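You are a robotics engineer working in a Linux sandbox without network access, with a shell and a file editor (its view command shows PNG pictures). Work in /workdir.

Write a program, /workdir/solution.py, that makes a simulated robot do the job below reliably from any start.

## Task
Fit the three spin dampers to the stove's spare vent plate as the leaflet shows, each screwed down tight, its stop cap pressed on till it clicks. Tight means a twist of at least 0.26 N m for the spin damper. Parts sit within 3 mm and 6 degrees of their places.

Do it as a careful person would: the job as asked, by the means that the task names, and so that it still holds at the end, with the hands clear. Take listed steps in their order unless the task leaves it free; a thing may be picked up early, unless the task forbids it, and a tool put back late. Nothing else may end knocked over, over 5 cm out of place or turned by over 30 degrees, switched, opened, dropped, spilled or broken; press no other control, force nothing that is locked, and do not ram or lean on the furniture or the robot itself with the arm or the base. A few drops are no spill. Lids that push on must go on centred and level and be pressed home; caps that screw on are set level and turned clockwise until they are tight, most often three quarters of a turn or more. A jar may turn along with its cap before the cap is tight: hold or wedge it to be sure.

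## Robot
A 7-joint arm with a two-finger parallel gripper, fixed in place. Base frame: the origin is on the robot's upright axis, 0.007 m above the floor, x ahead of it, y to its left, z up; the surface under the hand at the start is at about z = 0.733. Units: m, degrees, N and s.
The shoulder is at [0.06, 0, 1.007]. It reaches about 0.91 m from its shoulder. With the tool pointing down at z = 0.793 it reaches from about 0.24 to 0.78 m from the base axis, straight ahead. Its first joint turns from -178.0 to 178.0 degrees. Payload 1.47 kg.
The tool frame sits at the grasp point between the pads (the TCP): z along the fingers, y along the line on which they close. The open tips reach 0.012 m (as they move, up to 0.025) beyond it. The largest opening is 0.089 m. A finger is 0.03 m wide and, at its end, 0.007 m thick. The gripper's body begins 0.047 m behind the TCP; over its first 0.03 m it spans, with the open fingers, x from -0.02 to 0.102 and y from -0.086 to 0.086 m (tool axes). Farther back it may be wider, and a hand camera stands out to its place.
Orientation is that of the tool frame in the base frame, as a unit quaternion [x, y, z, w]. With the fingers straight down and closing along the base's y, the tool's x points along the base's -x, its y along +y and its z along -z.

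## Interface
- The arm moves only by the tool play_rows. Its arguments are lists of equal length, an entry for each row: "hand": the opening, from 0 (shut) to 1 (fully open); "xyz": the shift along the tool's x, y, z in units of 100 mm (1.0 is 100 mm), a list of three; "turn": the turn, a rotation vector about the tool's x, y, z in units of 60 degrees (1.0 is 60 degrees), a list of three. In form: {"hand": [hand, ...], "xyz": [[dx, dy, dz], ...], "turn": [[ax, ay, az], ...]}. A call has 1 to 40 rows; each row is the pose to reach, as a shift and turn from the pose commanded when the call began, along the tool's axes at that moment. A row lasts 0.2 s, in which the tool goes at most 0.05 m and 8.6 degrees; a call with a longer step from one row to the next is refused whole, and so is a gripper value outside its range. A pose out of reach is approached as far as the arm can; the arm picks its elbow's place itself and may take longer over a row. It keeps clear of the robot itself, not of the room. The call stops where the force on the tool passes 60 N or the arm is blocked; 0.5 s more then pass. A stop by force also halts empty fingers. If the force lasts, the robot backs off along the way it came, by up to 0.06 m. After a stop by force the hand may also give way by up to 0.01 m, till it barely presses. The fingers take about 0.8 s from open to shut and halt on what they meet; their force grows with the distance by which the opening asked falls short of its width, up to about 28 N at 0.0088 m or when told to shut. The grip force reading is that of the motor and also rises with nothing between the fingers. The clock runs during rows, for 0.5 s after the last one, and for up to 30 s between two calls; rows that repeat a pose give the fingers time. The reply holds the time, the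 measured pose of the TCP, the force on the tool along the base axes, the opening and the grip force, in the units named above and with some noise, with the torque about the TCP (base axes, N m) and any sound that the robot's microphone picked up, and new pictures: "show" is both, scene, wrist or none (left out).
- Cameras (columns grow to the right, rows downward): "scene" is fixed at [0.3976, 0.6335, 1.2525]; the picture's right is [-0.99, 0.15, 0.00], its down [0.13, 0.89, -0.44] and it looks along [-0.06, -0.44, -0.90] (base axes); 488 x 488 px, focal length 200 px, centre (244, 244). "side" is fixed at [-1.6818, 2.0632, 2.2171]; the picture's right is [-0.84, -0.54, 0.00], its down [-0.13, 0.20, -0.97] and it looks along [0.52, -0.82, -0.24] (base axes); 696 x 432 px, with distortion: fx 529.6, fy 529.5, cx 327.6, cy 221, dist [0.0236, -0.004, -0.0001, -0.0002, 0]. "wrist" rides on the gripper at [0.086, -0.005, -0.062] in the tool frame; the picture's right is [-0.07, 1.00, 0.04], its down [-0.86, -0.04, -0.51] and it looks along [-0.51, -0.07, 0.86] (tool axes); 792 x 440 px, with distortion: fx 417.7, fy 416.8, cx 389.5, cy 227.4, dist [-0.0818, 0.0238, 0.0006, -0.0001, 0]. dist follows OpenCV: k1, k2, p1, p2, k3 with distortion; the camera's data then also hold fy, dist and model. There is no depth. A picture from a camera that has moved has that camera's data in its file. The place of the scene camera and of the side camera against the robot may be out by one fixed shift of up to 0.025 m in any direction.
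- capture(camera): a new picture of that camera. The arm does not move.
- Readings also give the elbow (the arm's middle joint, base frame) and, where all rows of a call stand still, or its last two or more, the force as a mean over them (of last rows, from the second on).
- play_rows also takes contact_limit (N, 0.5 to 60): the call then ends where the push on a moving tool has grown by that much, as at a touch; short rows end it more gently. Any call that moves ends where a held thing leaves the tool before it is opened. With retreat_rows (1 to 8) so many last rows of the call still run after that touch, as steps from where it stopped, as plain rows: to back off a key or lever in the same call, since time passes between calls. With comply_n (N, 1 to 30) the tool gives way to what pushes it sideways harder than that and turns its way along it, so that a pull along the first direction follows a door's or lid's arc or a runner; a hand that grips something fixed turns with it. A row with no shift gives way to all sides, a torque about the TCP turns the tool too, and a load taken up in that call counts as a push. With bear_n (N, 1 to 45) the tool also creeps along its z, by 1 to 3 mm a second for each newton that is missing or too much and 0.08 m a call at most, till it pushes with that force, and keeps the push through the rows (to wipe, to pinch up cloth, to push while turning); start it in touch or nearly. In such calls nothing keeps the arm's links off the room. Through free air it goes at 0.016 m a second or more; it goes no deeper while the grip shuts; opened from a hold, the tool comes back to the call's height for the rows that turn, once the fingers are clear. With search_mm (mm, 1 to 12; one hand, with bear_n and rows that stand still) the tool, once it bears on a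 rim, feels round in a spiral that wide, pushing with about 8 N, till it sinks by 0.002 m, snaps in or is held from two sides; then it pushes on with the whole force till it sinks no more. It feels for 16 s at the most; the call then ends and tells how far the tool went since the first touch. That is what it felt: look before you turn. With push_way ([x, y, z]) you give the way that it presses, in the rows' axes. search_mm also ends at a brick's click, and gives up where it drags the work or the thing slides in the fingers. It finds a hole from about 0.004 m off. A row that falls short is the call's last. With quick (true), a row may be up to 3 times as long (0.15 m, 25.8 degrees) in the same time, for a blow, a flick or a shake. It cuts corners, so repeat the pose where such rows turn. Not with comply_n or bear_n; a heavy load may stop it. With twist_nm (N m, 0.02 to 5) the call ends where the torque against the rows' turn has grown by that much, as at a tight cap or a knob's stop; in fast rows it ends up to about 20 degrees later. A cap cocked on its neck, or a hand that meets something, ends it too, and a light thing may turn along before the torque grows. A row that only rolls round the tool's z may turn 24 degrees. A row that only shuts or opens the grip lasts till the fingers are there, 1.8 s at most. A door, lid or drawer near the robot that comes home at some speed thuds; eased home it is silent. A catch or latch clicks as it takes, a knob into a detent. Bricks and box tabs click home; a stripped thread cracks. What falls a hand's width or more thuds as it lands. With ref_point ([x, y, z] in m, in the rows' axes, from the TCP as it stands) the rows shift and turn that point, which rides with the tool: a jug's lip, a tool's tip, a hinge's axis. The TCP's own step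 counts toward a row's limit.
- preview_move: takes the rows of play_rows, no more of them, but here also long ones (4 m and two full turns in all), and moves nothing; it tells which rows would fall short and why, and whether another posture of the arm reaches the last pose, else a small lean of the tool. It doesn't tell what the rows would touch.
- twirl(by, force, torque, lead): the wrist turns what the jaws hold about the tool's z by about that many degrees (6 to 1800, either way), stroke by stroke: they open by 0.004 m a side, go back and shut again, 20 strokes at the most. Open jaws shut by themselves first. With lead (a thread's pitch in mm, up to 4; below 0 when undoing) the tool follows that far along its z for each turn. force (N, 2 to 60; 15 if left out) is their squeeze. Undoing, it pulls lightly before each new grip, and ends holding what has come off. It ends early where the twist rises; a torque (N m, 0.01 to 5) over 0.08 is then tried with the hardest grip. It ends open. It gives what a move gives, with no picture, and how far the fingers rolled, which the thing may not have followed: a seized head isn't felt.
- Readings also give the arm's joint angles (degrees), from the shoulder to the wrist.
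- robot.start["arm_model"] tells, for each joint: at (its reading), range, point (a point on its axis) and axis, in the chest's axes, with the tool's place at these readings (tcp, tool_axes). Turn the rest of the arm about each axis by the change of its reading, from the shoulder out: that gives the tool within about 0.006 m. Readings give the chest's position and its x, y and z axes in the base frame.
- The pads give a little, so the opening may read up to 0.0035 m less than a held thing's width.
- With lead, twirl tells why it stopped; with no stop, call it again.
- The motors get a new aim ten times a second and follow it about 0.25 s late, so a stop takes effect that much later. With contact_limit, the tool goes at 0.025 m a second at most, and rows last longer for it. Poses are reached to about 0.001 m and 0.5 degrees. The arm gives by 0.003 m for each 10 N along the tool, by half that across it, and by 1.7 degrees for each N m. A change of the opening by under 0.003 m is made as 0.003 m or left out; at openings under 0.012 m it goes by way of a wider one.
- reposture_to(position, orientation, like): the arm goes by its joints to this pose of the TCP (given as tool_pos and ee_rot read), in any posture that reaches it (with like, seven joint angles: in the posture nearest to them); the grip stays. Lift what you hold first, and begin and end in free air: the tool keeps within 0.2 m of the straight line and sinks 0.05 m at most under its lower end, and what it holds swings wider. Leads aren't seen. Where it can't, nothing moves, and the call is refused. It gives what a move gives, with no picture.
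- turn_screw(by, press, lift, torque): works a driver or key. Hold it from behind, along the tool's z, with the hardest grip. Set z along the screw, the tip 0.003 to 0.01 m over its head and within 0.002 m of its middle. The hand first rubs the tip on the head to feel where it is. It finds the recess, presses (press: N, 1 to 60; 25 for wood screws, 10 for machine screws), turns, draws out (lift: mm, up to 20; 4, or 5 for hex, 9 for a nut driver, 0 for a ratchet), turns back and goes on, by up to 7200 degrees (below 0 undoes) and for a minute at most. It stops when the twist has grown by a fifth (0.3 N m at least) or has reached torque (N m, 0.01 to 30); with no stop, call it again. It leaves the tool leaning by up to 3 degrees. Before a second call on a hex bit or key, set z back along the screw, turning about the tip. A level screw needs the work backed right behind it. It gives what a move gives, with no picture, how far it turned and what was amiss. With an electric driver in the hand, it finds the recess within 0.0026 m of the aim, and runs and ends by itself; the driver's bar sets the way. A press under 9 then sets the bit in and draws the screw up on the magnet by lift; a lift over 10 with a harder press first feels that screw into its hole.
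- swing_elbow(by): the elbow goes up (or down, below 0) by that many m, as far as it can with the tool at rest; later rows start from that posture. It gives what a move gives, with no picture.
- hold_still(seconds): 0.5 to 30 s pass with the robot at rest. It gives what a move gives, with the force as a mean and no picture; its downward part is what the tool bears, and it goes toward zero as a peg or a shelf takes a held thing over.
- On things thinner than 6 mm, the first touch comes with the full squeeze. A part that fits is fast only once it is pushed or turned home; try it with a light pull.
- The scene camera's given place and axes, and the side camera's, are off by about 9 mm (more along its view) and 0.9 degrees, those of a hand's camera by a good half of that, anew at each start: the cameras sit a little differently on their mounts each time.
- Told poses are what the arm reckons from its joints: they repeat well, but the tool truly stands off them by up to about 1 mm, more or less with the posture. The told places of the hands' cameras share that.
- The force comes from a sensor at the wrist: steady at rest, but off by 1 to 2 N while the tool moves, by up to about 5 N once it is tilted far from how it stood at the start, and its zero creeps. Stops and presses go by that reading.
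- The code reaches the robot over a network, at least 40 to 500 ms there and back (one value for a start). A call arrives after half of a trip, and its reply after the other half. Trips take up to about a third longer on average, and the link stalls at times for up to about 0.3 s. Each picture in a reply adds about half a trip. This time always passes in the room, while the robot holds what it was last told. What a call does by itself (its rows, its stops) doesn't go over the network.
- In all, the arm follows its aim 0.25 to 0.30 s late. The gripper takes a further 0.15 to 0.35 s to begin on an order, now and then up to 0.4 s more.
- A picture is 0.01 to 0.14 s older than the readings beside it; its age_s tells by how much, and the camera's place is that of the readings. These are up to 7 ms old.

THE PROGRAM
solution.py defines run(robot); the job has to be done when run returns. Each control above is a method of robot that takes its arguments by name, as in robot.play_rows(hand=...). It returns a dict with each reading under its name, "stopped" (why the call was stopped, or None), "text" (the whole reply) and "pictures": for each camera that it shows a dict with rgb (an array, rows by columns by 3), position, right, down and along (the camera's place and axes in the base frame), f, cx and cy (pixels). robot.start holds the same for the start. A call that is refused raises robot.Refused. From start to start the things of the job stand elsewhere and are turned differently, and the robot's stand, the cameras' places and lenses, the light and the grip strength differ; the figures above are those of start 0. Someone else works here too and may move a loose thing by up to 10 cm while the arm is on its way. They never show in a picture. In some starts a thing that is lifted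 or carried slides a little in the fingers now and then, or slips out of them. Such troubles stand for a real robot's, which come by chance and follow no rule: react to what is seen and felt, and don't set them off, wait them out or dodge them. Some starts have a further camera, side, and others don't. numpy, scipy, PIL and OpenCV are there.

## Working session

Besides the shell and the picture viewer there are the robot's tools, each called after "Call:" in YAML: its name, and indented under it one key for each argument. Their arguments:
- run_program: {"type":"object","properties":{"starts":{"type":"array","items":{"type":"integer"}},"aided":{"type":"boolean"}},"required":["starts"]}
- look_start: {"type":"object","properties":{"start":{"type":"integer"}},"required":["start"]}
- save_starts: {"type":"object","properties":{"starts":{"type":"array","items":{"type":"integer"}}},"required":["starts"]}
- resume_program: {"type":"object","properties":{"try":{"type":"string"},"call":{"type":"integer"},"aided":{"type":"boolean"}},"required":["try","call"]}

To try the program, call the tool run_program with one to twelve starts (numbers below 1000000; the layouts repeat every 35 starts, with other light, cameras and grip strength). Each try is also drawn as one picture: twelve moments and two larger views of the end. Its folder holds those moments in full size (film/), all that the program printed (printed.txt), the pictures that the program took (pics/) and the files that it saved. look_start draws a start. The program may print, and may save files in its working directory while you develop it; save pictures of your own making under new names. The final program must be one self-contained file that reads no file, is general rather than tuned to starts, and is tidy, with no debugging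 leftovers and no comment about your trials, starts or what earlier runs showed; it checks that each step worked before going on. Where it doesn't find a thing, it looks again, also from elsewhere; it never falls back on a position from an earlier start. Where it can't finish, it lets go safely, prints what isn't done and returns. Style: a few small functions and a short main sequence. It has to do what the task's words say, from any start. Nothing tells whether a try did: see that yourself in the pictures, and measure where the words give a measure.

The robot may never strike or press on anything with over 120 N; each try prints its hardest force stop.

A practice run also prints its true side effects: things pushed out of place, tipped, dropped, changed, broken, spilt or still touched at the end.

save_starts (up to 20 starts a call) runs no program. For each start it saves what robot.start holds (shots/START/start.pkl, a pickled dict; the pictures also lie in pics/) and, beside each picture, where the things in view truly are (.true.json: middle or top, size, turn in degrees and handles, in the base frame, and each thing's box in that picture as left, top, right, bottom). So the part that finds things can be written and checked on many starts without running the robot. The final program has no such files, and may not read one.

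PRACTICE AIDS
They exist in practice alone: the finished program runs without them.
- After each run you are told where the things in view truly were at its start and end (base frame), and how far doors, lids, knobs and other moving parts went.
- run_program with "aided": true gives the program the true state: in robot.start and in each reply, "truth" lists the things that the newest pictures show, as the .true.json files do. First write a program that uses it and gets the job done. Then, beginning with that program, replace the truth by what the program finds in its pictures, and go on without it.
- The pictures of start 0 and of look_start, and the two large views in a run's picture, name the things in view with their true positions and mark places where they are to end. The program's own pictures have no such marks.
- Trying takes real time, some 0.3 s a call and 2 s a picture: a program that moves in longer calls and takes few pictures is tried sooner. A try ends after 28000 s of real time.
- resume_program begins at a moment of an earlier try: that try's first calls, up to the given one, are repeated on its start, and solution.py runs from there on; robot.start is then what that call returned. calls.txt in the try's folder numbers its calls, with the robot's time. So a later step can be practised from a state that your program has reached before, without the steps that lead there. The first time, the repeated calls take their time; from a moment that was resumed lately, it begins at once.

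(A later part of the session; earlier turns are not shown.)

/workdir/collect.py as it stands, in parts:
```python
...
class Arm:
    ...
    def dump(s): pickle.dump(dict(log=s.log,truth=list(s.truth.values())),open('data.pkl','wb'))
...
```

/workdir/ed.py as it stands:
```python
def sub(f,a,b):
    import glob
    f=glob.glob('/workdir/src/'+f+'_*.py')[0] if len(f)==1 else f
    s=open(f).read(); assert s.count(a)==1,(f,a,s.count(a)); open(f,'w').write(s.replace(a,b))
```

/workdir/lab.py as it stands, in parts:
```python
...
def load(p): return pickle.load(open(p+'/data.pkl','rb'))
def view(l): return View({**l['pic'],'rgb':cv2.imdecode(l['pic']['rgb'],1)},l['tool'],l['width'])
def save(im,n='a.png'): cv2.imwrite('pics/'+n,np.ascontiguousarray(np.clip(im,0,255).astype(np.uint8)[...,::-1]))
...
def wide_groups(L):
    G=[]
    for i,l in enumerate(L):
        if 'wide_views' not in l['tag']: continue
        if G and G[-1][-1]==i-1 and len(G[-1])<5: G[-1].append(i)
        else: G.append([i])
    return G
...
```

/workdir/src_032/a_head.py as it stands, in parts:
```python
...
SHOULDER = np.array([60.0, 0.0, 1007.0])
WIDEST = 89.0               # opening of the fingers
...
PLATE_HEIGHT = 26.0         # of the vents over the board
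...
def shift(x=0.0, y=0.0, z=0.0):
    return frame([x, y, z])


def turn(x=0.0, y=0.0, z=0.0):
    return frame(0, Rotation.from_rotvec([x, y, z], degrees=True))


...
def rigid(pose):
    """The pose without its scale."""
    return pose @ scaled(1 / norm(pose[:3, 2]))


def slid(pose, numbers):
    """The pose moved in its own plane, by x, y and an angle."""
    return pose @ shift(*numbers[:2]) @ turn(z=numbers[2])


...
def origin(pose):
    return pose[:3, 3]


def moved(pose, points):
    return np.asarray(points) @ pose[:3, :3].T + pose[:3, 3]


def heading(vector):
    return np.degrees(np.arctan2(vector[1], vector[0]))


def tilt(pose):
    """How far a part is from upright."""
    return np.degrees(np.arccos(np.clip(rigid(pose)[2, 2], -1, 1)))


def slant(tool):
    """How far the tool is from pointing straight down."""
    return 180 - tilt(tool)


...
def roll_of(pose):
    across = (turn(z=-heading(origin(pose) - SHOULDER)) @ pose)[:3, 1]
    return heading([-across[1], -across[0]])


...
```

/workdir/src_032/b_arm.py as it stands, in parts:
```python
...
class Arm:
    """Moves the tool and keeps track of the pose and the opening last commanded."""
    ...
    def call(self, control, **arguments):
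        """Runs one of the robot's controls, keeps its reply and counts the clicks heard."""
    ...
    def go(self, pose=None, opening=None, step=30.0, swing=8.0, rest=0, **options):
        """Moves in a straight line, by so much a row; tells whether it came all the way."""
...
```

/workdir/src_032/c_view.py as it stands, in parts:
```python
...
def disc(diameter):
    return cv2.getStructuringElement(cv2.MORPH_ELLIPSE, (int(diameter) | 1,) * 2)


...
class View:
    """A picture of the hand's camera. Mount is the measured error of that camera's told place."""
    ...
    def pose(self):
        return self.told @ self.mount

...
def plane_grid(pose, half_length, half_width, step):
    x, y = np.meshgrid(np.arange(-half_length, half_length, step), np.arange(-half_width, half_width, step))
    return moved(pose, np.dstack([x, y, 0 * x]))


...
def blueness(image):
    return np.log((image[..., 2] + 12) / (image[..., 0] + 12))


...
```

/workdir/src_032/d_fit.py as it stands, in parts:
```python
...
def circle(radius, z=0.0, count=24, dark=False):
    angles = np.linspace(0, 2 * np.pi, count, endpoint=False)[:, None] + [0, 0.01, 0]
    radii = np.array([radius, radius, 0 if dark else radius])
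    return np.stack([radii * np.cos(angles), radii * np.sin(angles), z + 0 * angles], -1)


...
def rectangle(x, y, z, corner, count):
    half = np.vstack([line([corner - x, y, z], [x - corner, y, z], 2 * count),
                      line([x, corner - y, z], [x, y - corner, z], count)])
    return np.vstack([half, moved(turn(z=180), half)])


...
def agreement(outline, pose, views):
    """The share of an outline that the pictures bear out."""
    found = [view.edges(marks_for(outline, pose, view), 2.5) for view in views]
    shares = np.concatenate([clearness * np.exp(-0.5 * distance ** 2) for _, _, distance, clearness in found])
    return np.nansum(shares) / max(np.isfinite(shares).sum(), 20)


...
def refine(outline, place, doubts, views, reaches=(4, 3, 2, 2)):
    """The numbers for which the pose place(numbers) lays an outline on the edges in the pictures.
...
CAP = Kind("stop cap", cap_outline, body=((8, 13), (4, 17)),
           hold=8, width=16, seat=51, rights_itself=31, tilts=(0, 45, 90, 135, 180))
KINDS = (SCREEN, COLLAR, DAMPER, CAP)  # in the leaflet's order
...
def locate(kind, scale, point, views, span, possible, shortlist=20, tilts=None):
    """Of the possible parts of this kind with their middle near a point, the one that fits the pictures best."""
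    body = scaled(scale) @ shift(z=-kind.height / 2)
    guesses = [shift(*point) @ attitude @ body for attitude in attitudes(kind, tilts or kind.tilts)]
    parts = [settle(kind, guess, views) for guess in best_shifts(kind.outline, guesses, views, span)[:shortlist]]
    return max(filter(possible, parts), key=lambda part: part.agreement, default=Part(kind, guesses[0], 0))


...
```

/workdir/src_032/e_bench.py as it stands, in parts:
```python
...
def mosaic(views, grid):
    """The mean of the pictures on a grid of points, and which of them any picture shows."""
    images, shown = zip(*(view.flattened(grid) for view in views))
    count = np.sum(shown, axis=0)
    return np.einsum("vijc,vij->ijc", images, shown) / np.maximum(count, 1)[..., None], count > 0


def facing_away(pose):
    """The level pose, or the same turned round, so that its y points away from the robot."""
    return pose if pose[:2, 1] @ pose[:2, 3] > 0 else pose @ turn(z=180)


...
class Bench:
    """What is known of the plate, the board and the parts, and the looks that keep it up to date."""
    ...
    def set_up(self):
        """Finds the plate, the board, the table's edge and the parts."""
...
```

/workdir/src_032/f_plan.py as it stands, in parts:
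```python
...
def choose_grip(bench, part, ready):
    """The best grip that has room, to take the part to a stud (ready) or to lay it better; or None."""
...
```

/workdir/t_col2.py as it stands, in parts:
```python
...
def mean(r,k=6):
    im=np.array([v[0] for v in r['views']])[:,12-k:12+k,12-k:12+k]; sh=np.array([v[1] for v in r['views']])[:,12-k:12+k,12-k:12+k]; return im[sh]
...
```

View /workdir/pics/a.png

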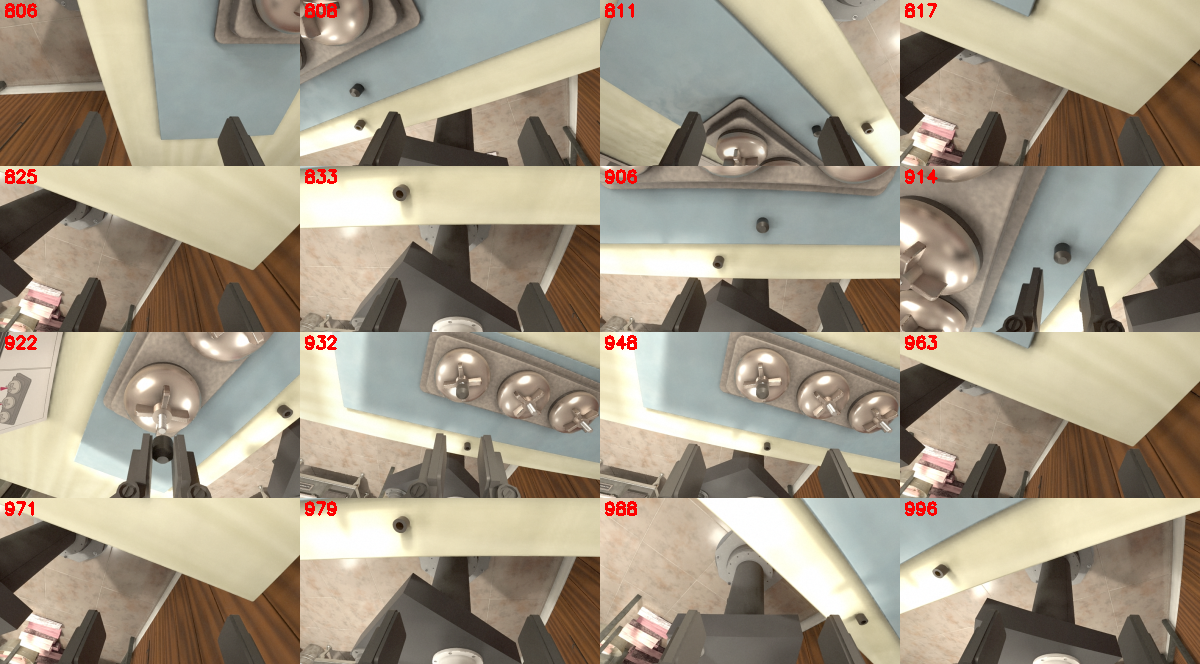

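```bash
cd /workdir && python - <<'E'
from ed import sub
sub('g','''        if not arm.clicks:
            arm.go(rest=10, bear_n=force, comply_n=2)
    if not arm.clicks:
        arm.go(shift(z=-10)''','''        if force <= 20 or not arm.clicks:  # a cap that clicked in the fingers may have been drawn off again
            arm.go(rest=10, bear_n=force, comply_n=2)
    if not arm.clicks:
        arm.go(shift(z=-10)''')
sub('g','''    bench.fitted.append((kind, stud))
''','''    bench.fitted.append((kind, stud))
    bench.arm.clicks = 0
''')
sub('g','''def recover(bench):
    """After a setback: puts down what the hand holds and leaves it open in free air."""
    arm = bench.arm
    for put_down in (set_down, put_back, put_below):
        with suppress(Setback):
            if bench.grip and arm.call(arm.robot.hold_still, seconds=1)["width"] > 0.003:
                put_down(bench)
''','''def carries_part(bench):
    """Whether the fingers still have their part, and not a stud or anything else that resists a light lift."""
    arm = bench.arm
    arm.call(arm.robot.hold_still, seconds=1.5)
    if bench.grip is None or arm.width < min(11, 0.7 * bench.grip.width):
        return False
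    return arm.pose[2, 3] > arm.free_height - 30 or arm.go(shift(z=60) @ arm.pose, step=3, contact_limit=6)


def recover(bench):
    """After a setback: puts down what the hand holds and leaves it open in free air."""
    arm = bench.arm
    for put_down in (set_down, put_back, put_below):
        with suppress(Setback):
            if carries_part(bench):
                put_down(bench)
''')
E
cat > replay.py <<'E'
# rebuild a Bench from an unaided run's pics
exec(open('lab.py').read())
import json
def pics(run):
    F={int(f.split('/')[-1].split('_')[0]):f for f in glob.glob(f'runs/{run}/pics/*wrist.png')}
    def pic(k): return {**json.load(open(F[k][:-3]+'json')),'rgb':cv2.imread(F[k])[...,::-1]}
    return sorted(F),pic
def rebuild(run):
    K,pic=pics(run); st=pickle.load(open('shots/0/start.pkl','rb'))
    class R: start=st
    arm=Arm(R); b=Bench(arm); it=iter(K[1:])
    def V(k,w=WIDEST):
        p=pic(k); told=View(p,np.eye(4),w).told; return View(p,told@inv(arm.camera),w)
    arm.look=lambda pose=None: V(next(it))
    b.set_up(); return b,K,V
E
cat > /tmp/t.py <<'E'
exec(open('replay.py').read())
b,K,V=rebuild('032_start1014'); print(b.scale,[(p.middle,round(tilt(p.pose))) for p in b.loose if p.kind is CAP])
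b.loose=[]; b.fitted=[(k,i) for k in KINDS[:3] for i in range(3)]+[(CAP,0)]
pickle.dump((b.plate,b.board,b.board_half,b.table_edge,b.scale),open('/tmp/b1014.pkl','wb'))
for ks in ((831,833,835),(977,979,981),(994,996,998)):
    p=locate(CAP,b.scale,np.array([263,277,746.]),[V(k) for k in ks],20,b.has_room_for)
    g=choose_grip(b,p,False)
    print(p.middle,round(tilt(p.pose)),round(heading(p.pose[:3,2])-heading(p.middle-SHOULDER)),round(p.agreement,2),'edge',moved(inv(b.table_edge),p.middle)[1].round(),'board',(moved(inv(b.board),p.middle)+[0,b.board_half[1],0]),g and (slant(g.held),slant(g.tool),roll_of(g.tool),g.pitch))
E
python /tmp/t.py
```

```text
1.068079074705675 [(array([261.1, 274.8, 745.7]), 179), (array([362.5, 270.6, 757.1]), 0), (array([459.2, 133.1, 757.6]), 0)]
[261.1 275.  749.5] 0 -42 0.75 edge 49.0 board [-48.6  16.3   1.5] None
[261.  275.  749.3] 0 -93 0.76 edge 49.0 board [-48.7  16.3   1.3] None
[261.  275.1 749.6] 1 56 0.78 edge 49.0 board [-48.7  16.3   1.7] None
```

```bash
cd /workdir; cat > /tmp/t.py <<'E'
exec(open('replay.py').read())
b,K,V=rebuild('032_start1014'); print(b.board_half, moved(inv(b.board),origin(b.table_edge)))
plane = facing_away(rigid(b.plate @ shift(z=-PLATE_HEIGHT))) @ shift(y=-50)
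grid = plane_grid(plane, 560, 240, 2); im,sh=mosaic(b.latest,grid); B=blueness(im)
level = np.percentile(B[sh], [35, 88]) @ [0.4, 0.6]; print(np.percentile(B[sh],[10,35,50,70,88,95]).tolist(),level)
o=im.copy()
for u in moved(inv(plane)@b.board,rectangle(*b.board_half,0,5,20)[:,0]): cv2.circle(o,(int((u[0]+560)/2),int((u[1]+240)/2)),1,(255,0,0),-1)
save(np.hstack([o[::-1],np.dstack([(B-level)*400+128]*2+[(B>level)*255.])[::-1]]))
E
python /tmp/t.py
```

```text
[399.6 134.1] [  11.7 -174.9  -11.5]
[-0.3240036556991425, -0.29260409423348577, -0.27074212870689357, -0.20443429095940785, 0.06423594122691795, 0.07861940312529392] -0.07850007295724355
```

View /workdir/pics/a.png

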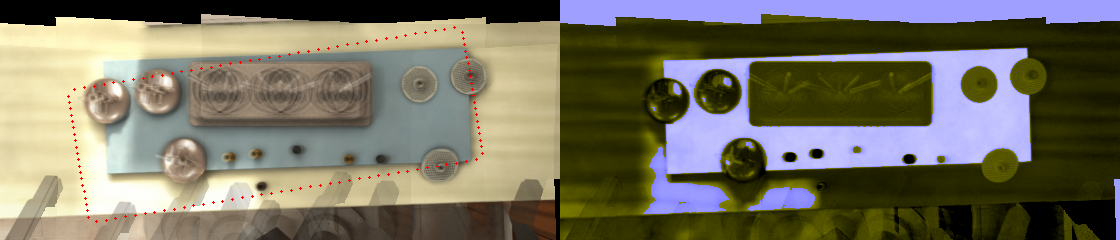

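```bash
cd /workdir && python - <<'E'
from ed import sub
sub('e','''def find_board(plane, views):
    """The pose of the blue board's top, which lies in the given plane, and its half sizes."""
    grid = plane_grid(plane, 560, 240, 2)
    image, shown = mosaic(views, grid)
    level = np.percentile(blueness(image)[shown], [35, 88]) @ [0.4, 0.6]
    blue = cv2.morphologyEx(((blueness(image) > level) & shown).astype(np.uint8), cv2.MORPH_OPEN, disc(7))
    rim = max(cv2.findContours(blue, cv2.RETR_EXTERNAL, cv2.CHAIN_APPROX_NONE)[0], key=cv2.contourArea)[:, 0]
    centre, size, angle = cv2.minAreaRect(grid[rim[:, 1], rim[:, 0], :2].astype(np.float32))
    rough = facing_away(shift(*centre, plane[2, 3]) @ turn(z=angle + 90 * (size[0] < size[1])))
    half = np.array([max(size), min(size)]) / 2

    def place(numbers):
        return slid(rough, numbers) @ np.diag([*1 + numbers[3:] / half, 1, 1])

    numbers = refine(lambda eye: rectangle(*half, 0, 5, 20), place, [9, 9, 2, 9, 9], views, (8, 4, 2, 2))
    return slid(rough, numbers), half + numbers[3:] + 1
''','''def rectangle_round(mask, grid, views):
    """Fits a rectangle to the edges round a mask's largest patch; gives its agreement, pose and half sizes."""
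    mask = cv2.morphologyEx(mask.astype(np.uint8), cv2.MORPH_OPEN, disc(7))
    rim = max(cv2.findContours(mask, cv2.RETR_EXTERNAL, cv2.CHAIN_APPROX_NONE)[0], key=cv2.contourArea)[:, 0]
    centre, size, angle = cv2.minAreaRect(grid[rim[:, 1], rim[:, 0], :2].astype(np.float32))
    rough = facing_away(shift(*centre, grid[0, 0, 2]) @ turn(z=angle + 90 * (size[0] < size[1])))
    half = np.array([max(size), min(size)]) / 2

    def outline(eye):
        return rectangle(*half, 0, 5, 20)

    def place(numbers):
        return slid(rough, numbers) @ np.diag([*1 + numbers[3:] / half, 1, 1])

    numbers = refine(outline, place, [9, 9, 2, 9, 9], views, (8, 4, 2, 2))
    return agreement(outline, place(numbers), views), slid(rough, numbers), half + numbers[3:] + 1


def find_board(plane, views):
    """The pose of the blue board's top, which lies in the given plane, and its half sizes."""
    grid = plane_grid(plane, 560, 240, 2)
    image, shown = mosaic(views, grid)
    shown &= image[..., 0] < 235  # glare has no colour
    levels = np.interp([0.45, 0.6, 0.75], [0, 1], np.percentile(blueness(image)[shown], [35, 88]))
    fits = [rectangle_round((blueness(image) > level) & shown, grid, views) for level in levels]
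    return max(fits, key=lambda entry: entry[0])[1:]
''')
E
cat > t_board.py <<'E'
exec(open('lab.py').read())
for p in sorted(glob.glob('runs/0*_start*/data.pkl')):
    if int(p[5:8])<19: continue
    D=pickle.load(open(p,'rb')); L=D['log']
    if not D.get('bench'): continue
    View.mount=D['mount']; g=wide_groups(L)[0]; V=[view(L[i]) for i in g]; plate=next(l['plate'] for l in L if l['plate'] is not None)
    t=[t for l in L for t in l['truth'] if t['name']=='damper parts board'][0]
    R=[]; old=rectangle_round
    def rectangle_round(*a): R.append(old(*a)); return R[-1]
    plane=facing_away(rigid(plate @ shift(z=-PLATE_HEIGHT))) @ shift(y=-50)
    B,h=find_board(plane,V); rectangle_round=old
    im,sh=mosaic(V,plane_grid(plane,560,240,2))
    E=lambda B,h:max(norm(origin(B)[:2]-np.multiply(t['centre'][:2],1000)),*abs(h-np.multiply(t['size'][:2],500)))
    print(p[6:8]+'/'+p.split('start')[1][:-9],'%.0f'%E(B,h),end='')
    print(' g%.0f'%(100*(im[sh][:,0]>235).mean()) if (im[sh][:,0]>235).mean()>.1 else '',*(['(q%.2f e%.0f)'%(q,E(B,h)) for q,B,h in R] if max(E(B,h) for q,B,h in R)>5 else []),end='; ',flush=True)
E
time python t_board.py
```

```text
19/1 1; 19/12 1; 19/33 1; 19/5 1; 19/8 1; 19/9 2; 20/8 1; 21/16 1 (q0.49 e15) (q0.69 e1) (q0.69 e1); 21/17 2; 21/18 2; 21/3 1; 22/35 1; 22/38 0; 22/42 1; 22/51 1; 22/52 1; 22/53 0; 22/55 1; 22/57 2; 23/10 1; 23/11 1 g22; 23/13 1; 23/14 1; 23/19 0; 23/21 1 g16; 23/4 1; 23/6 1 g21; 24/10 1 (q0.72 e1) (q0.72 e1) (q0.65 e106); 24/11 1 g22; 24/14 1; 24/21 1 g16; 25/10 1; 25/11 1 g21; 25/14 1; 25/45 1; 25/49 1; 26/58 1 (q0.69 e6) (q0.79 e1) (q0.78 e1); 26/60 1; 26/62 1; 26/63 2; 26/64 1; 26/65 1; 26/66 1; 26/67 0; 26/69 1 g20 (q0.45 e24) (q0.72 e1) (q0.72 e1); 30/101 1; 30/102 3; 30/43 0 (q0.54 e17) (q0.78 e0) (q0.77 e0); 30/47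 1; 
real	0m13.139s
user	0m11.510s
sys	0m0.888s
```

```bash
cd /workdir; cat > /tmp/t.py <<'E'
exec(open('replay.py').read())
import sys
for run in sorted(glob.glob(f'runs/{sys.argv[1]}_*')):
    n=int(run.split('start')[1]); b,K,V=rebuild(run[5:])
    T=[t for f in glob.glob(f'shots/{n%35}/pics/*.true.json') for t in (lambda j:j if isinstance(j,list) else next(v for v in j.values() if isinstance(v,list)))(json.load(open(f))) if t['name']=='damper parts board']
    print(n,'n%d'%len(b.loose),'e%.0f'%abs(b.board_half-np.multiply(T[0]['size'][:2],500)).max() if T else b.board_half,'edge%.0f'%(moved(inv(b.table_edge),origin(b.board))[1]-b.board_half[1]),end='; ',flush=True)
    if n==1014:
        b.loose=[]; b.fitted=[(k,i) for k in KINDS[:3] for i in range(3)]+[(CAP,0)]
        p=locate(CAP,b.scale,np.array([263,277,746.]),[V(k) for k in (831,833,835)],20,b.has_room_for); g=choose_grip(b,p,False)
        print('\n',p.middle,round(tilt(p.pose)),round(p.agreement,2),g and np.round((slant(g.held),slant(g.tool),roll_of(g.tool),g.pitch)))
E
python /tmp/t.py 031 > /tmp/o1 2>&1 & python /tmp/t.py 032 > /tmp/o2 2>&1; wait; tail -5 /tmp/o1 /tmp/o2
```

```text
tail: option used in invalid context -- 5
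```

```bash
cat /tmp/o1 /tmp/o2 | tail -n 8 | cut -c1-900
```

```text
                                        ~~~~~~~^^^^^^^^^
  File "<string>", line 15, in rebuild
  File "<string>", line 835, in set_up
  File "<string>", line 860, in measure_plate
Setback: the pictures of the plate do not agree
1012 n12 e0 edge92; 1013 n12 e0 edge90; 1014 n12 e0 edge85; 
 [261.1 275.  745.3] 180 0.89 [125.  55. -51. -20.]
1015 n12 e1 edge92; 1016 n12 e1 edge85; 1017 n12 e0 edge90; 1018 n12 e0 edge85; 1019 n12 e1 edge85; 1020 n12 e0 edge88; 1021 n12 [386.4 111.7] edge87; 1022 n12 [387.7 110.7] edge100; 1023 n12 [365.5 107.6] edge85; 
```

```bash
cd /workdir && head -c 400 /tmp/o1; echo; for s in runs/031_*; do echo -n "$s: "; ls $s/pics | grep wrist.png | sed 's/_wrist.png//' | sort -n | head -24 | tr '\n' ' '; echo; done | sed 's/runs.031_start//' | cut -c1-110
```

```text
1000 n12 [384.  113.3] edge85; 1001 n12 e1 edge92; Traceback (most recent call last):
  File "/tmp/t.py", line 4, in <module>
    n=int(run.split('start')[1]); b,K,V=rebuild(run[5:])
                                        ~~~~~~~^^^^^^^^^
  File "<string>", line 15, in rebuild
  File "<string>", line 835, in set_up
  File "<string>", line 860, in measure_plate
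Setback: the pictures of the plate d
1000: 000 001 003 006 008 011 015 018 020 025 028 031 034 036 038 041 046 049 051 059 078 081 083 090 
1001: 000 001 003 006 008 011 015 017 020 024 027 031 033 035 038 040 044 047 049 057 067 079 081 084 
1002: 000 001 003 006 008 011 015 017 020 024 027 030 033 035 037 040 044 047 049 057 067 079 081 084 
1003: 000 001 003 006 008 011 015 017 020 026 028 032 034 036 039 041 045 050 055 063 074 085 087 090 
1004: 000 001 003 006 008 011 015 017 020 026 028 032 034 037 039 041 045 048 050 058 068 080 082 085 
1005: 000 001 003 006 008 011 015 017 020 024 027 030 032 035 037 039 043 046 048 056 066 078 080 083 
1006: 000 001 003 006 008 011 015 017 020 026 028 032 034 036 039 041 045 050 055 063 073 085 087 089 
1007: 000 001 003 006 008 011 015 017 020 025 027 031 033 035 038 040 044 047 049 057 067 079 081 084 
1008: 000 001 003 006 008 011 015 017 020 026 028 032 034 036 039 041 045 047 050 058 068 080 082 085 
1009: 000 001 003 006 008 011 015 017 020 025 027 031 033 036 038 040 044 046 049 057 067 079 081 084 
1010: 000 001 003 006 008 011 015 017 020 025 028 031 034 036 038 041 045 047 050 059 069 081 083 086 
1011: 000 001 003 006 008 011 015 017 020 026 028 032 034 036 039 041 045 047 050 057 067 079 081 083 
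```

```bash
cd /workdir && cat > /tmp/t2.py <<'E'
exec(open('replay.py').read())
import sys
old=agreement; Q=[]
def agreement(o,p,v):
    r=old(o,p,v)
    if sys._getframe(2).f_code.co_name=='measure_plate' and o is vents_outline: Q.append('%.2f'%r)
    return r
Bench.find_parts=lambda s,v:None
for run in sorted(glob.glob(f'runs/{sys.argv[1]}_*')):
    Q.clear(); n=run.split('start')[1]
    try: b,K,V=rebuild(run[5:]); x='%s e%.0f'%(b.board_half.round(),moved(inv(b.table_edge),origin(b.board))[1]-b.board_half[1])
    except Setback as e: x='SETBACK'
    print(n,*Q,x,flush=True)
E
python /tmp/t2.py 031 > /tmp/o1 2>&1 & python /tmp/t2.py 032 > /tmp/o2 2>&1; wait; paste /tmp/o1 /tmp/o2 | cut -c1-150
```

```text
1000 0.94 0.95 0.95 [384. 113.] e85	1012 0.93 0.90 0.88 [373. 112.] e92
1001 0.93 0.93 0.93 [369. 112.] e92	1013 0.96 0.96 0.95 [370. 110.] e90
1002 0.68 0.68 0.68 SETBACK	1014 0.97 0.94 0.95 [365. 114.] e85
1003 0.96 0.94 0.95 [361. 110.] e97	1015 0.90 0.92 0.95 [386. 107.] e92
1004 0.94 0.92 0.94 [380. 114.] e85	1016 0.94 0.94 0.93 [386. 114.] e85
1005 0.93 0.93 0.95 [389. 108.] e90	1017 0.95 0.95 0.95 [371. 108.] e90
1006 0.91 0.90 0.92 [372. 110.] e87	1018 0.95 0.95 0.96 [380. 113.] e85
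1007 0.92 0.92 0.95 [386. 110.] e87	1019 0.95 0.94 0.95 [367. 113.] e85
1008 0.87 0.83 0.94 [365. 114.] e95	1020 0.95 0.93 0.96 [373. 110.] e88
1009 0.89 0.94 0.94 [375. 112.] e87	1021 0.89 0.93 0.92 [386. 112.] e87
1010 0.94 0.94 0.95 [362. 112.] e98	1022 0.94 0.95 0.96 [388. 111.] e100
1011 0.95 0.90 0.95 [372. 111.] e100	1023 0.90 0.92 0.92 [365. 108.] e85
```

```bash
cd /workdir && ls && cat mk.sh && wc -l src/* && diff -r src src_032
```

```text
__pycache__
base.py
cal.py
col.pkl
collect.py
dev.py
dome.pkl
ed.py
ends.py
final_031.py
final_032.py
ik.py
lab.py
lg.py
log.txt
lq.sh
ls_truth.py
mk.sh
mont.py
pics
replay.py
runs
sh2.py
sheet.py
shots
shp.py
solution.py
src
src_017
src_018
src_022
src_025
src_031
src_032
start0
summ.py
t_bench.py
t_board.py
t_cal.py
t_cand.py
t_cand2.py
t_case.py
t_chain.py
t_col.py
t_col2.py
t_col3.py
t_dome.py
t_drop.py
t_drop2.py
t_false.py
t_flip.py
t_fp.py
t_fp2.py
t_fp3.py
t_grip.py
t_grip2.py
t_held.py
t_ik.py
t_leaf.py
t_loc.py
t_out.py
t_plate.py
t_prof.py
t_search.py
t_seen.py
t_slip.py
t_start.py
t_stray.py
t_surv.py
t_surv2.py
t_twist.py
#!/bin/bash
cd /workdir; cat src/[a-w]_*.py > solution.py; [ "$1" = final ] || cat src/x_debug.py >> solution.py; python -m py_compile solution.py && wc -l solution.py
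  113 src/a_head.py
  141 src/b_arm.py
  155 src/c_view.py
  252 src/d_fit.py
  370 src/e_bench.py
  153 src/f_plan.py
  297 src/g_act.py
   39 src/x_collect.py
   77 src/x_debug.py
   23 src/x_drop.py
   39 src/x_drop2.py
 1659 total
diff -r src/e_bench.py src_032/e_bench.py
99,102c99,105
< def rectangle_round(mask, grid, views):
<     """Fits a rectangle to the edges round a mask's largest patch; gives its agreement, pose and half sizes."""
<     mask = cv2.morphologyEx(mask.astype(np.uint8), cv2.MORPH_OPEN, disc(7))
<     rim = max(cv2.findContours(mask, cv2.RETR_EXTERNAL, cv2.CHAIN_APPROX_NONE)[0], key=cv2.contourArea)[:, 0]
---
> def find_board(plane, views):
>     """The pose of the blue board's top, which lies in the given plane, and its half sizes."""
>     grid = plane_grid(plane, 560, 240, 2)
>     image, shown = mosaic(views, grid)
>     level = np.percentile(blueness(image)[shown], [35, 88]) @ [0.4, 0.6]
>     blue = cv2.morphologyEx(((blueness(image) > level) & shown).astype(np.uint8), cv2.MORPH_OPEN, disc(7))
>     rim = max(cv2.findContours(blue, cv2.RETR_EXTERNAL, cv2.CHAIN_APPROX_NONE)[0], key=cv2.contourArea)[:, 0]
104c107
<     rough = facing_away(shift(*centre, grid[0, 0, 2]) @ turn(z=angle + 90 * (size[0] < size[1])))
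---
>     rough = facing_away(shift(*centre, plane[2, 3]) @ turn(z=angle + 90 * (size[0] < size[1])))
107,109d109
<     def outline(eye):
<         return rectangle(*half, 0, 5, 20)
< 
113,124c113,114
<     numbers = refine(outline, place, [9, 9, 2, 9, 9], views, (8, 4, 2, 2))
<     return agreement(outline, place(numbers), views), slid(rough, numbers), half + numbers[3:] + 1
< 
< 
< def find_board(plane, views):
<     """The pose of the blue board's top, which lies in the given plane, and its half sizes."""
<     grid = plane_grid(plane, 560, 240, 2)
<     image, shown = mosaic(views, grid)
<     shown &= image[..., 0] < 235  # glare has no colour
<     levels = np.interp([0.45, 0.6, 0.75], [0, 1], np.percentile(blueness(image)[shown], [35, 88]))
<     fits = [rectangle_round((blueness(image) > level) & shown, grid, views) for level in levels]
<     return max(fits, key=lambda entry: entry[0])[1:]
---
>     numbers = refine(lambda eye: rectangle(*half, 0, 5, 20), place, [9, 9, 2, 9, 9], views, (8, 4, 2, 2))
>     return slid(rough, numbers), half + numbers[3:] + 1
diff -r src/g_act.py src_032/g_act.py
212c212
<         if force <= 20 or not arm.clicks:  # a cap that clicked in the fingers may have been drawn off again
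---
>         if not arm.clicks:
243d242
<     bench.arm.clicks = 0
248,256d246
< def carries_part(bench):
<     """Whether the fingers still have their part, and not a stud or anything else that resists a light lift."""
<     arm = bench.arm
<     arm.call(arm.robot.hold_still, seconds=1.5)
<     if bench.grip is None or arm.width < min(11, 0.7 * bench.grip.width):
<         return False
<     return arm.pose[2, 3] > arm.free_height - 30 or arm.go(shift(z=60) @ arm.pose, step=3, contact_limit=6)
< 
< 
262c252
<             if carries_part(bench):
---
>             if bench.grip and arm.call(arm.robot.hold_still, seconds=1)["width"] > 0.003:
```

```bash
cd /workdir && ./mk.sh final && cat solution.py | sed -n 1,420p
```

```text
1481 solution.py
"""Builds the stove vent: on each stud a spark screen, a collar, a spin damper and a stop cap.

Lengths are in mm and angles in degrees. Poses are 4 x 4 matrices in the base frame.
The sizes of the kit are nominal: all of them are multiplied by the scale measured on the plate.
"""
from contextlib import suppress
from copy import copy
from dataclasses import dataclass, replace
from functools import cached_property, lru_cache, partial
from itertools import product

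import cv2
import numpy as np
from numpy.linalg import inv, norm, pinv
from scipy.optimize import least_squares
from scipy.spatial.transform import Rotation

SHOULDER = np.array([60.0, 0.0, 1007.0])
WIDEST = 89.0               # opening of the fingers
ROUGH_TABLE_HEIGHT = 740.0  # only for the first look round
BOARD_THICKNESS = 11.5
PLATE_HEIGHT = 26.0         # of the vents over the board
STUD_HEIGHT = 60.0          # over the vents
LEAD = 1.25                 # of the studs' thread
APPROACH = 40.0             # the last straight way to a grip
TIGHT = 0.36                # N m; the job asks for 0.26
ATTEMPTS = 8                # at each step


class Setback(Exception):
    """A step did not work, but may when it is tried again after a new look."""


# ---------------------------------------------------------------- geometry

def frame(position, rotation=None):
    pose = np.eye(4)
    pose[:3, 3] = position
    if rotation is not None:
        pose[:3, :3] = rotation.as_matrix()
    return pose


def shift(x=0.0, y=0.0, z=0.0):
    return frame([x, y, z])


def turn(x=0.0, y=0.0, z=0.0):
    return frame(0, Rotation.from_rotvec([x, y, z], degrees=True))


def scaled(scale):
    return np.diag([scale, scale, scale, 1.0])


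def rigid(pose):
    """The pose without its scale."""
    return pose @ scaled(1 / norm(pose[:3, 2]))


def slid(pose, numbers):
    """The pose moved in its own plane, by x, y and an angle."""
    return pose @ shift(*numbers[:2]) @ turn(z=numbers[2])


def turn_of(pose):
    return Rotation.from_matrix(pose[:3, :3]).as_rotvec(degrees=True)


def origin(pose):
    return pose[:3, 3]


def moved(pose, points):
    return np.asarray(points) @ pose[:3, :3].T + pose[:3, 3]


def heading(vector):
    return np.degrees(np.arctan2(vector[1], vector[0]))


def tilt(pose):
    """How far a part is from upright."""
    return np.degrees(np.arccos(np.clip(rigid(pose)[2, 2], -1, 1)))


def slant(tool):
    """How far the tool is from pointing straight down."""
    return 180 - tilt(tool)


def pointing(point, roll=0.0, lean=0.0):
    """The tool pointing down at a point; with no roll its camera is on the far side."""
    return shift(*point) @ turn(z=heading(point - SHOULDER)) @ turn(y=-lean) @ turn(x=180) @ turn(z=roll)


def roll_of(pose):
    across = (turn(z=-heading(origin(pose) - SHOULDER)) @ pose)[:3, 1]
    return heading([-across[1], -across[0]])


def halfway(first, second):
    """A tool pose between two others, by a roll that the wrist's range allows."""
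    lean = Rotation.align_vectors([(first + second)[:3, 2]], [[0, 0, -1]])[0]
    middle = pointing(origin(first + second) / 2, (roll_of(first) + roll_of(second)) / 2)
    return frame(origin(middle), lean * Rotation.from_matrix(middle[:3, :3]))


def tip_depth(opening):
    """How far the finger tips reach beyond the tool's centre point."""
    return np.sqrt(55 ** 2 - (opening / 2 - 8.5) ** 2) - 30


# ---------------------------------------------------------------- the arm

class Arm:
    """Moves the tool and keeps track of the pose and the opening last commanded."""

    def __init__(self, robot):
        self.robot, self.reply = robot, robot.start
        self.model = {key: np.array(value) for key, value in robot.start["arm_model"].items()}
        self.pose, self.opening = self.measured, WIDEST
        self.camera = inv(self.pose) @ View(robot.start["pictures"]["wrist"], self.pose, WIDEST).told
        self.free_height, self.clicks = ROUGH_TABLE_HEIGHT + 200, 0

    @property
    def measured(self):
        return frame(1000 * np.array(self.reply["tool_pos"]), Rotation.from_quat(self.reply["ee_rot"]))

    @property
    def width(self):
        return 1000 * self.reply["width"]

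    def holds(self, width):
        """Whether the fingers have shut on a thing this wide; their pads give a little."""
        return -3.7 < self.width - width < 1.5

    def forward(self, joints):
        """At these joint angles: the tool's pose, the joints' axes and a point on each of them."""
        model, link = self.model, shift(z=SHOULDER[2])
        turns = Rotation.from_rotvec(model["axis"] * (joints - model["at"])[:, None], degrees=True)
        axes, points = [], []
        for axis, point, matrix in zip(model["axis"], 1000 * model["point"], turns.as_matrix()):
            axes.append(link[:3, :3] @ axis)
            points.append(moved(link, point))
            link[:3, 3] = moved(link, point - matrix @ point)
            link[:3, :3] = link[:3, :3] @ matrix
        pose = link @ frame(1000 * model["tcp"], Rotation.from_matrix(model["tool_axes"].T))
        return pose, np.array(axes), np.array(points)

    def posture(self, pose):
        """Joint angles with the elbow up that reach the pose, or None."""
        easy = np.array([heading(origin(pose) - SHOULDER), 10, 0, 115, 0, 55, roll_of(pose)])
        freedom = np.array([1, 1, 0.15, 1, 0.4, 1, 1])
        joints = easy.copy()
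        for _ in range(20):
            now, axes, points = self.forward(joints)
            rates = np.c_[np.radians(np.cross(axes, origin(now) - points)), axes].T
            miss = np.r_[origin(pose) - origin(now), turn_of(pose @ inv(now))]
            step = easy - joints + freedom * (pinv(rates * freedom) @ (miss + rates @ (joints - easy)))
            if norm(miss) < 0.3 and norm(step) < 2:
                low, high = self.model["range"].T
                in_range = all(joints > low + 5) and all(joints < high - 5) and 31 < joints[3] < 165
                return joints if in_range else None
            joints += step * min(1, 30 / norm(step))
        return None

    def call(self, control, **arguments):
        """Runs one of the robot's controls, keeps its reply and counts the clicks heard."""
        try:
            self.reply = control(**arguments)
        except self.robot.Refused as refusal:
            raise Setback(f"the robot refused a move ({refusal})") from refusal
        self.clicks += "snap" in self.reply["text"]
        return self.reply

    def go(self, pose=None, opening=None, step=30.0, swing=8.0, rest=0, **options):
        """Moves in a straight line, by so much a row; tells whether it came all the way."""
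        start, pose = self.pose, self.pose if pose is None else pose
        self.opening = self.opening if opening is None else min(opening, WIDEST)
        way = np.r_[origin(inv(start) @ pose), turn_of(inv(start) @ pose)]
        count = int(np.clip(np.ceil(max(norm(way[:3]) / step, norm(way[3:]) / swing)), 1, 40 - rest))
        rows = np.minimum(np.arange(1, count + rest + 1) / count, 1)[:, None] * way
        self.call(self.robot.play_rows, hand=[self.opening / WIDEST] * len(rows),
                  xyz=(rows[:, :3] / 100).tolist(), turn=(rows[:, 3:] / 60).tolist(), **options)
        stopped, self.pose = self.reply["stopped"], pose
        if "measured one" in self.reply["text"] or "bear_n" in options:
            self.pose = self.measured
        elif stopped:
            gone = inv(start) @ self.measured
            way = way * (way @ np.r_[origin(gone), turn_of(gone)]) / max(way @ way, 1e-9)
            self.pose = start @ shift(*way[:3]) @ turn(*way[3:])
        self.check_hold()
        return not stopped

    def check_hold(self):
        if "left the tool" in self.reply["text"]:
            raise Setback("the part slipped out of the fingers")

    def move(self, pose, **options):
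        """Like go, where nothing should be in the way."""
        if not self.go(pose, **options):
            raise Setback("the hand met something on its way")

    def swing_to(self, pose):
        """Goes to a pose by the joints, or along straight lines where the arm finds no way for that."""
        joints = self.posture(pose)
        if joints is None:
            raise Setback("a pose is out of reach")
        try:
            self.call(self.robot.reposture_to, position=(origin(pose) / 1000).tolist(), like=joints.tolist(),
                      orientation=Rotation.from_matrix(pose[:3, :3]).as_quat().tolist())
        except Setback:
            self.move(halfway(self.pose, pose), swing=6)
            self.move(pose, swing=6)
        self.pose = self.measured if self.reply["stopped"] else pose
        self.check_hold()
        if self.reply["stopped"]:
            raise Setback("the arm was stopped on its way")

    def over(self, pose, height):
        """The pose raised to a height, and drawn in as far as the reach there asks for."""
        raised = shift(z=max(0, height - pose[2, 3])) @ pose
        inward = -turn(z=heading(origin(pose) - SHOULDER))[:3, 0]
        nearby = (shift(*inward * way) @ raised for way in range(0, 200, 15))
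        return next((pose for pose in nearby if self.posture(pose) is not None), raised)

    def above(self, pose, *others):
        """The pose raised into free air, the higher the more it or the others slant."""
        return self.over(pose, self.free_height + 0.7 * max(map(slant, (pose, *others))))

    def rise(self, height):
        if self.pose[2, 3] < height - 5:
            self.move(self.over(self.pose, height))

    def travel(self, pose):
        """Goes to a pose by way of the free air over the work."""
        if norm(origin(pose) - origin(self.pose)) < 5 and pose[2, 3] > self.free_height - 60:
            return self.swing_to(pose)
        overhead = self.above(pose, self.pose)
        self.rise(self.above(self.pose, pose)[2, 3])
        self.swing_to(overhead)
        over_studs = self.over(pose, self.above(pose)[2, 3] - 50)
        if not np.allclose(over_studs, self.pose, atol=0.01):
            self.move(over_studs, rest=1)
        if not np.allclose(pose, self.pose, atol=0.01):
            self.move(pose, step=5, rest=1, contact_limit=8)

    def look(self, pose=None):
        if pose is not None:
            self.travel(pose)
        return View(self.robot.capture(camera="wrist")["pictures"]["wrist"], self.measured, self.width)


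# ---------------------------------------------------------------- pictures

def hand_blocks(opening):
    """The hand as boxes in the tool frame: a range of x, of y and of z for each."""
    inner, tip = opening / 2, tip_depth(opening)
    finger = [((-15, 15), (inner, inner + 7), (tip - 12, tip)),
              ((-15, 15), (inner, inner + 11), (tip - 40, tip - 12)),
              ((-18, 18), (inner, inner + 25), (-47, tip - 40))]
    body = [((-20, 20), (-86, 86), (-77, -47)),
            ((20, 108), (-40, 40), (-100, -47)),
            ((-42, 42), (-55, 55), (-240, -77))]
    return finger + [(x, (-y[1], -y[0]), z) for x, y, z in finger] + body


def sample(image, pixels):
    return cv2.remap(image, pixels.astype(np.float32), None, cv2.INTER_LINEAR)


def disc(diameter):
    return cv2.getStructuringElement(cv2.MORPH_ELLIPSE, (int(diameter) | 1,) * 2)


def edge_field(image):
    """Per pixel the direction of a colour edge of either sign, and of a rise in blue."""
    tone = np.log(image + 12)
    slope = (cv2.Sobel(tone, -1, 1, 0) + 1j * cv2.Sobel(tone, -1, 0, 1)) / 8
    either = (slope ** 2).mean(2) / ((abs(slope) ** 2).mean(2) + 0.025 ** 2)
    rising = slope[..., 2] / np.hypot(abs(slope[..., 2]), 0.05)
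    return np.dstack([either.real, either.imag, rising.real, rising.imag]).astype(np.float32)


def edge_votes(field, pixels, normals, signed, size):
    """How well edge points agree with an edge field, for each shift of them within a size."""
    weights = np.c_[(normals[:, 0] ** 2 - normals[:, 1] ** 2) * ~signed, 2 * normals.prod(1) * ~signed,
                    normals * signed[:, None]].astype(np.float32)
    cells = np.round(pixels).astype(int)
    corner = cells.min(0)
    patch = cv2.warpAffine(field, np.c_[np.eye(2), -corner], tuple(map(int, cells.max(0) - corner + size)))
    votes = sum(patch[v:v + size[1], u:u + size[0]] @ weight for (u, v), weight in zip(cells - corner, weights))
    return votes / len(cells)


class View:
    """A picture of the hand's camera. Mount is the measured error of that camera's told place."""
    mount = np.eye(4)

    def __init__(self, picture, tool, opening):
        self.lens = {key: picture[key] for key in ("f", "fy", "cx", "cy", "dist")}
        axes = np.transpose([picture["right"], picture["down"], picture["along"]])
        self.told = frame(1000 * np.array(picture["position"]), Rotation.from_matrix(axes))
        self.image = cv2.GaussianBlur(picture["rgb"].astype(np.float32), (0, 0), 0.7)
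        self.clear = np.pad(np.ones_like(self.image[4:-4, 4:-4, 0]), 4)
        for block in hand_blocks(opening)[:6]:
            self.hide(moved(tool, list(product(*(np.array(block) + [-2, 2])))))

    @property
    def pose(self):
        return self.told @ self.mount

    @cached_property
    def field(self):
        return cv2.GaussianBlur(edge_field(self.image) * self.clear[..., None], (0, 0), 1.0)

    def hide(self, points):
        """Leaves out of all fits the part of the picture that these points span."""
        cv2.fillConvexPoly(self.clear, cv2.convexHull(self.project(points).astype(np.int32)), 0)

    def changes_since(self, earlier):
        """The view with a mask for its picture: where it differs from an earlier one from the same place."""
        ratio, view = np.log((self.image + 12) / (earlier.image + 12)), copy(self)
        differs = norm(ratio - np.median(ratio, (0, 1)), axis=2) > 0.2
        view.image = cv2.morphologyEx(differs.astype(np.float32), cv2.MORPH_OPEN, disc(3))
        return view

    def project(self, points):
        seen = moved(inv(self.pose), points)
        x, y = (seen[..., i] / np.maximum(seen[..., 2], 5) for i in (0, 1))
        k1, k2, p1, p2, _ = self.lens["dist"]
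        r2 = np.minimum(x * x + y * y, 4)
        gain = 1 + k1 * r2 + k2 * r2 * r2 + 2 * (p1 * y + p2 * x)
        return np.stack([self.lens["f"] * (x * gain + p2 * r2) + self.lens["cx"],
                         self.lens["fy"] * (y * gain + p1 * r2) + self.lens["cy"]], -1)

    def flattened(self, grid):
        """The picture on a grid of points, and which of them it shows."""
        pixels = self.project(grid)
        return sample(self.image, pixels), sample(self.clear, pixels) > 0.99

    def trace(self, marks):
        """For outline marks: their pixels, their normals, and whether these point from dark to light."""
        pixels, onward, dark = self.project(marks).transpose(1, 0, 2)
        normals = (onward - pixels)[:, ::-1] * [1, -1]
        normals /= norm(normals, axis=1, keepdims=True) + 1e-12
        side = ((pixels - dark) * normals).sum(1)
        return pixels, normals * np.where(side < 0, -1, 1)[:, None], abs(side) > 0.3

    def edges(self, marks, reach):
        """The edge near each mark: its pixel, normal, distance and clearness (NaN where hidden)."""
        pixels, normals, signed = self.trace(marks)
        steps = np.arange(-reach - 1.5, reach + 1.6, 0.25)
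        profile = sample(self.image, pixels[:, None] + normals[:, None] * steps[:, None])
        slope, steps = profile[:, 4:] - profile[:, :-4], steps[2:-2]
        wrong_way = signed[:, None] & (slope[..., 2] < 0) & (slope.sum(2) < 0)
        strength = norm(slope, axis=2) * ~wrong_way / (profile.mean((1, 2))[:, None] + 12)
        best = np.argmax(strength * np.exp(-0.7 * (steps / reach) ** 2), axis=1)
        weight = strength ** 4 * (abs(steps - steps[best, None]) <= 1) + 1e-20
        distance = (weight * steps).sum(1) / weight.sum(1)
        peak = strength[np.arange(len(best)), best]
        shown = sample(self.clear, pixels[None])[0] > 0.99
        clearness = np.where(shown, peak ** 2 / (peak ** 2 + 0.05 ** 2), np.nan)
        return pixels + normals * distance[:, None], normals, distance, clearness


def plane_grid(pose, half_length, half_width, step):
    x, y = np.meshgrid(np.arange(-half_length, half_length, step), np.arange(-half_width, half_width, step))
    return moved(pose, np.dstack([x, y, 0 * x]))


def peaks(response, grid, spacing, least):
    """The grid points with the highest response, no two within so many cells, each with its value."""
    response, found = response.astype(np.float32), []
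    while len(found) < 60 and response.max() > least:
        _, value, _, (column, row) = cv2.minMaxLoc(response)
        found.append((grid[row, column], value))
        cv2.circle(response, (column, row), round(spacing), 0, cv2.FILLED)
    return found


def blueness(image):
    return np.log((image[..., 2] + 12) / (image[..., 0] + 12))


def circles(image, shown, radius, dark=False):
    """How much of a circle of that radius, a dark one if so asked, shows round each pixel."""
    angles = np.linspace(0, 2 * np.pi, 64, endpoint=False)
    normals = np.c_[np.cos(angles), np.sin(angles)]
    field = edge_field(image) * cv2.erode(shown.astype(np.uint8), None)[..., None]
    votes = edge_votes(field, radius * normals, normals, np.full(64, dark), shown.shape[::-1])
    return cv2.GaussianBlur(votes, (0, 0), 0.8)


def blobs(mask, shown, radius):
    """How much of a patch of that radius is set in a mask round each pixel."""
    return cv2.GaussianBlur(mask * shown, (0, 0), 0.6 * radius)


def dark_spots(image, shown, radius):
    """How clearly a small round thing, darker in blue than all that runs along the grid, shows at each pixel."""
    tone, length = np.log(image[..., 2] * shown + 12), int(5.5 * radius) | 1
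    bars = np.ones((1, length)), np.ones((length, 1))
    depth = shown * np.min([cv2.morphologyEx(tone, cv2.MORPH_BLACKHAT, bar) for bar in bars], 0)
    spot = cv2.GaussianBlur(depth, (0, 0), 0.55 * radius) - cv2.GaussianBlur(depth, (0, 0), 1.6 * radius)
    return np.sqrt(np.maximum(spot, 0)) * circles(np.dstack([100 * np.exp(-depth)] * 3), shown, radius, dark=True)


# ---------------------------------------------------------------- outlines
# An outline is an array of marks. A mark is three points: one on an edge, the next one along
# that edge, and one on its dark side (the first again where either side may be the darker).

def circle(radius, z=0.0, count=24, dark=False):
    angles = np.linspace(0, 2 * np.pi, count, endpoint=False)[:, None] + [0, 0.01, 0]
    radii = np.array([radius, radius, 0 if dark else radius])
    return np.stack([radii * np.cos(angles), radii * np.sin(angles), z + 0 * angles], -1)


def line(start, end, count=5):
```

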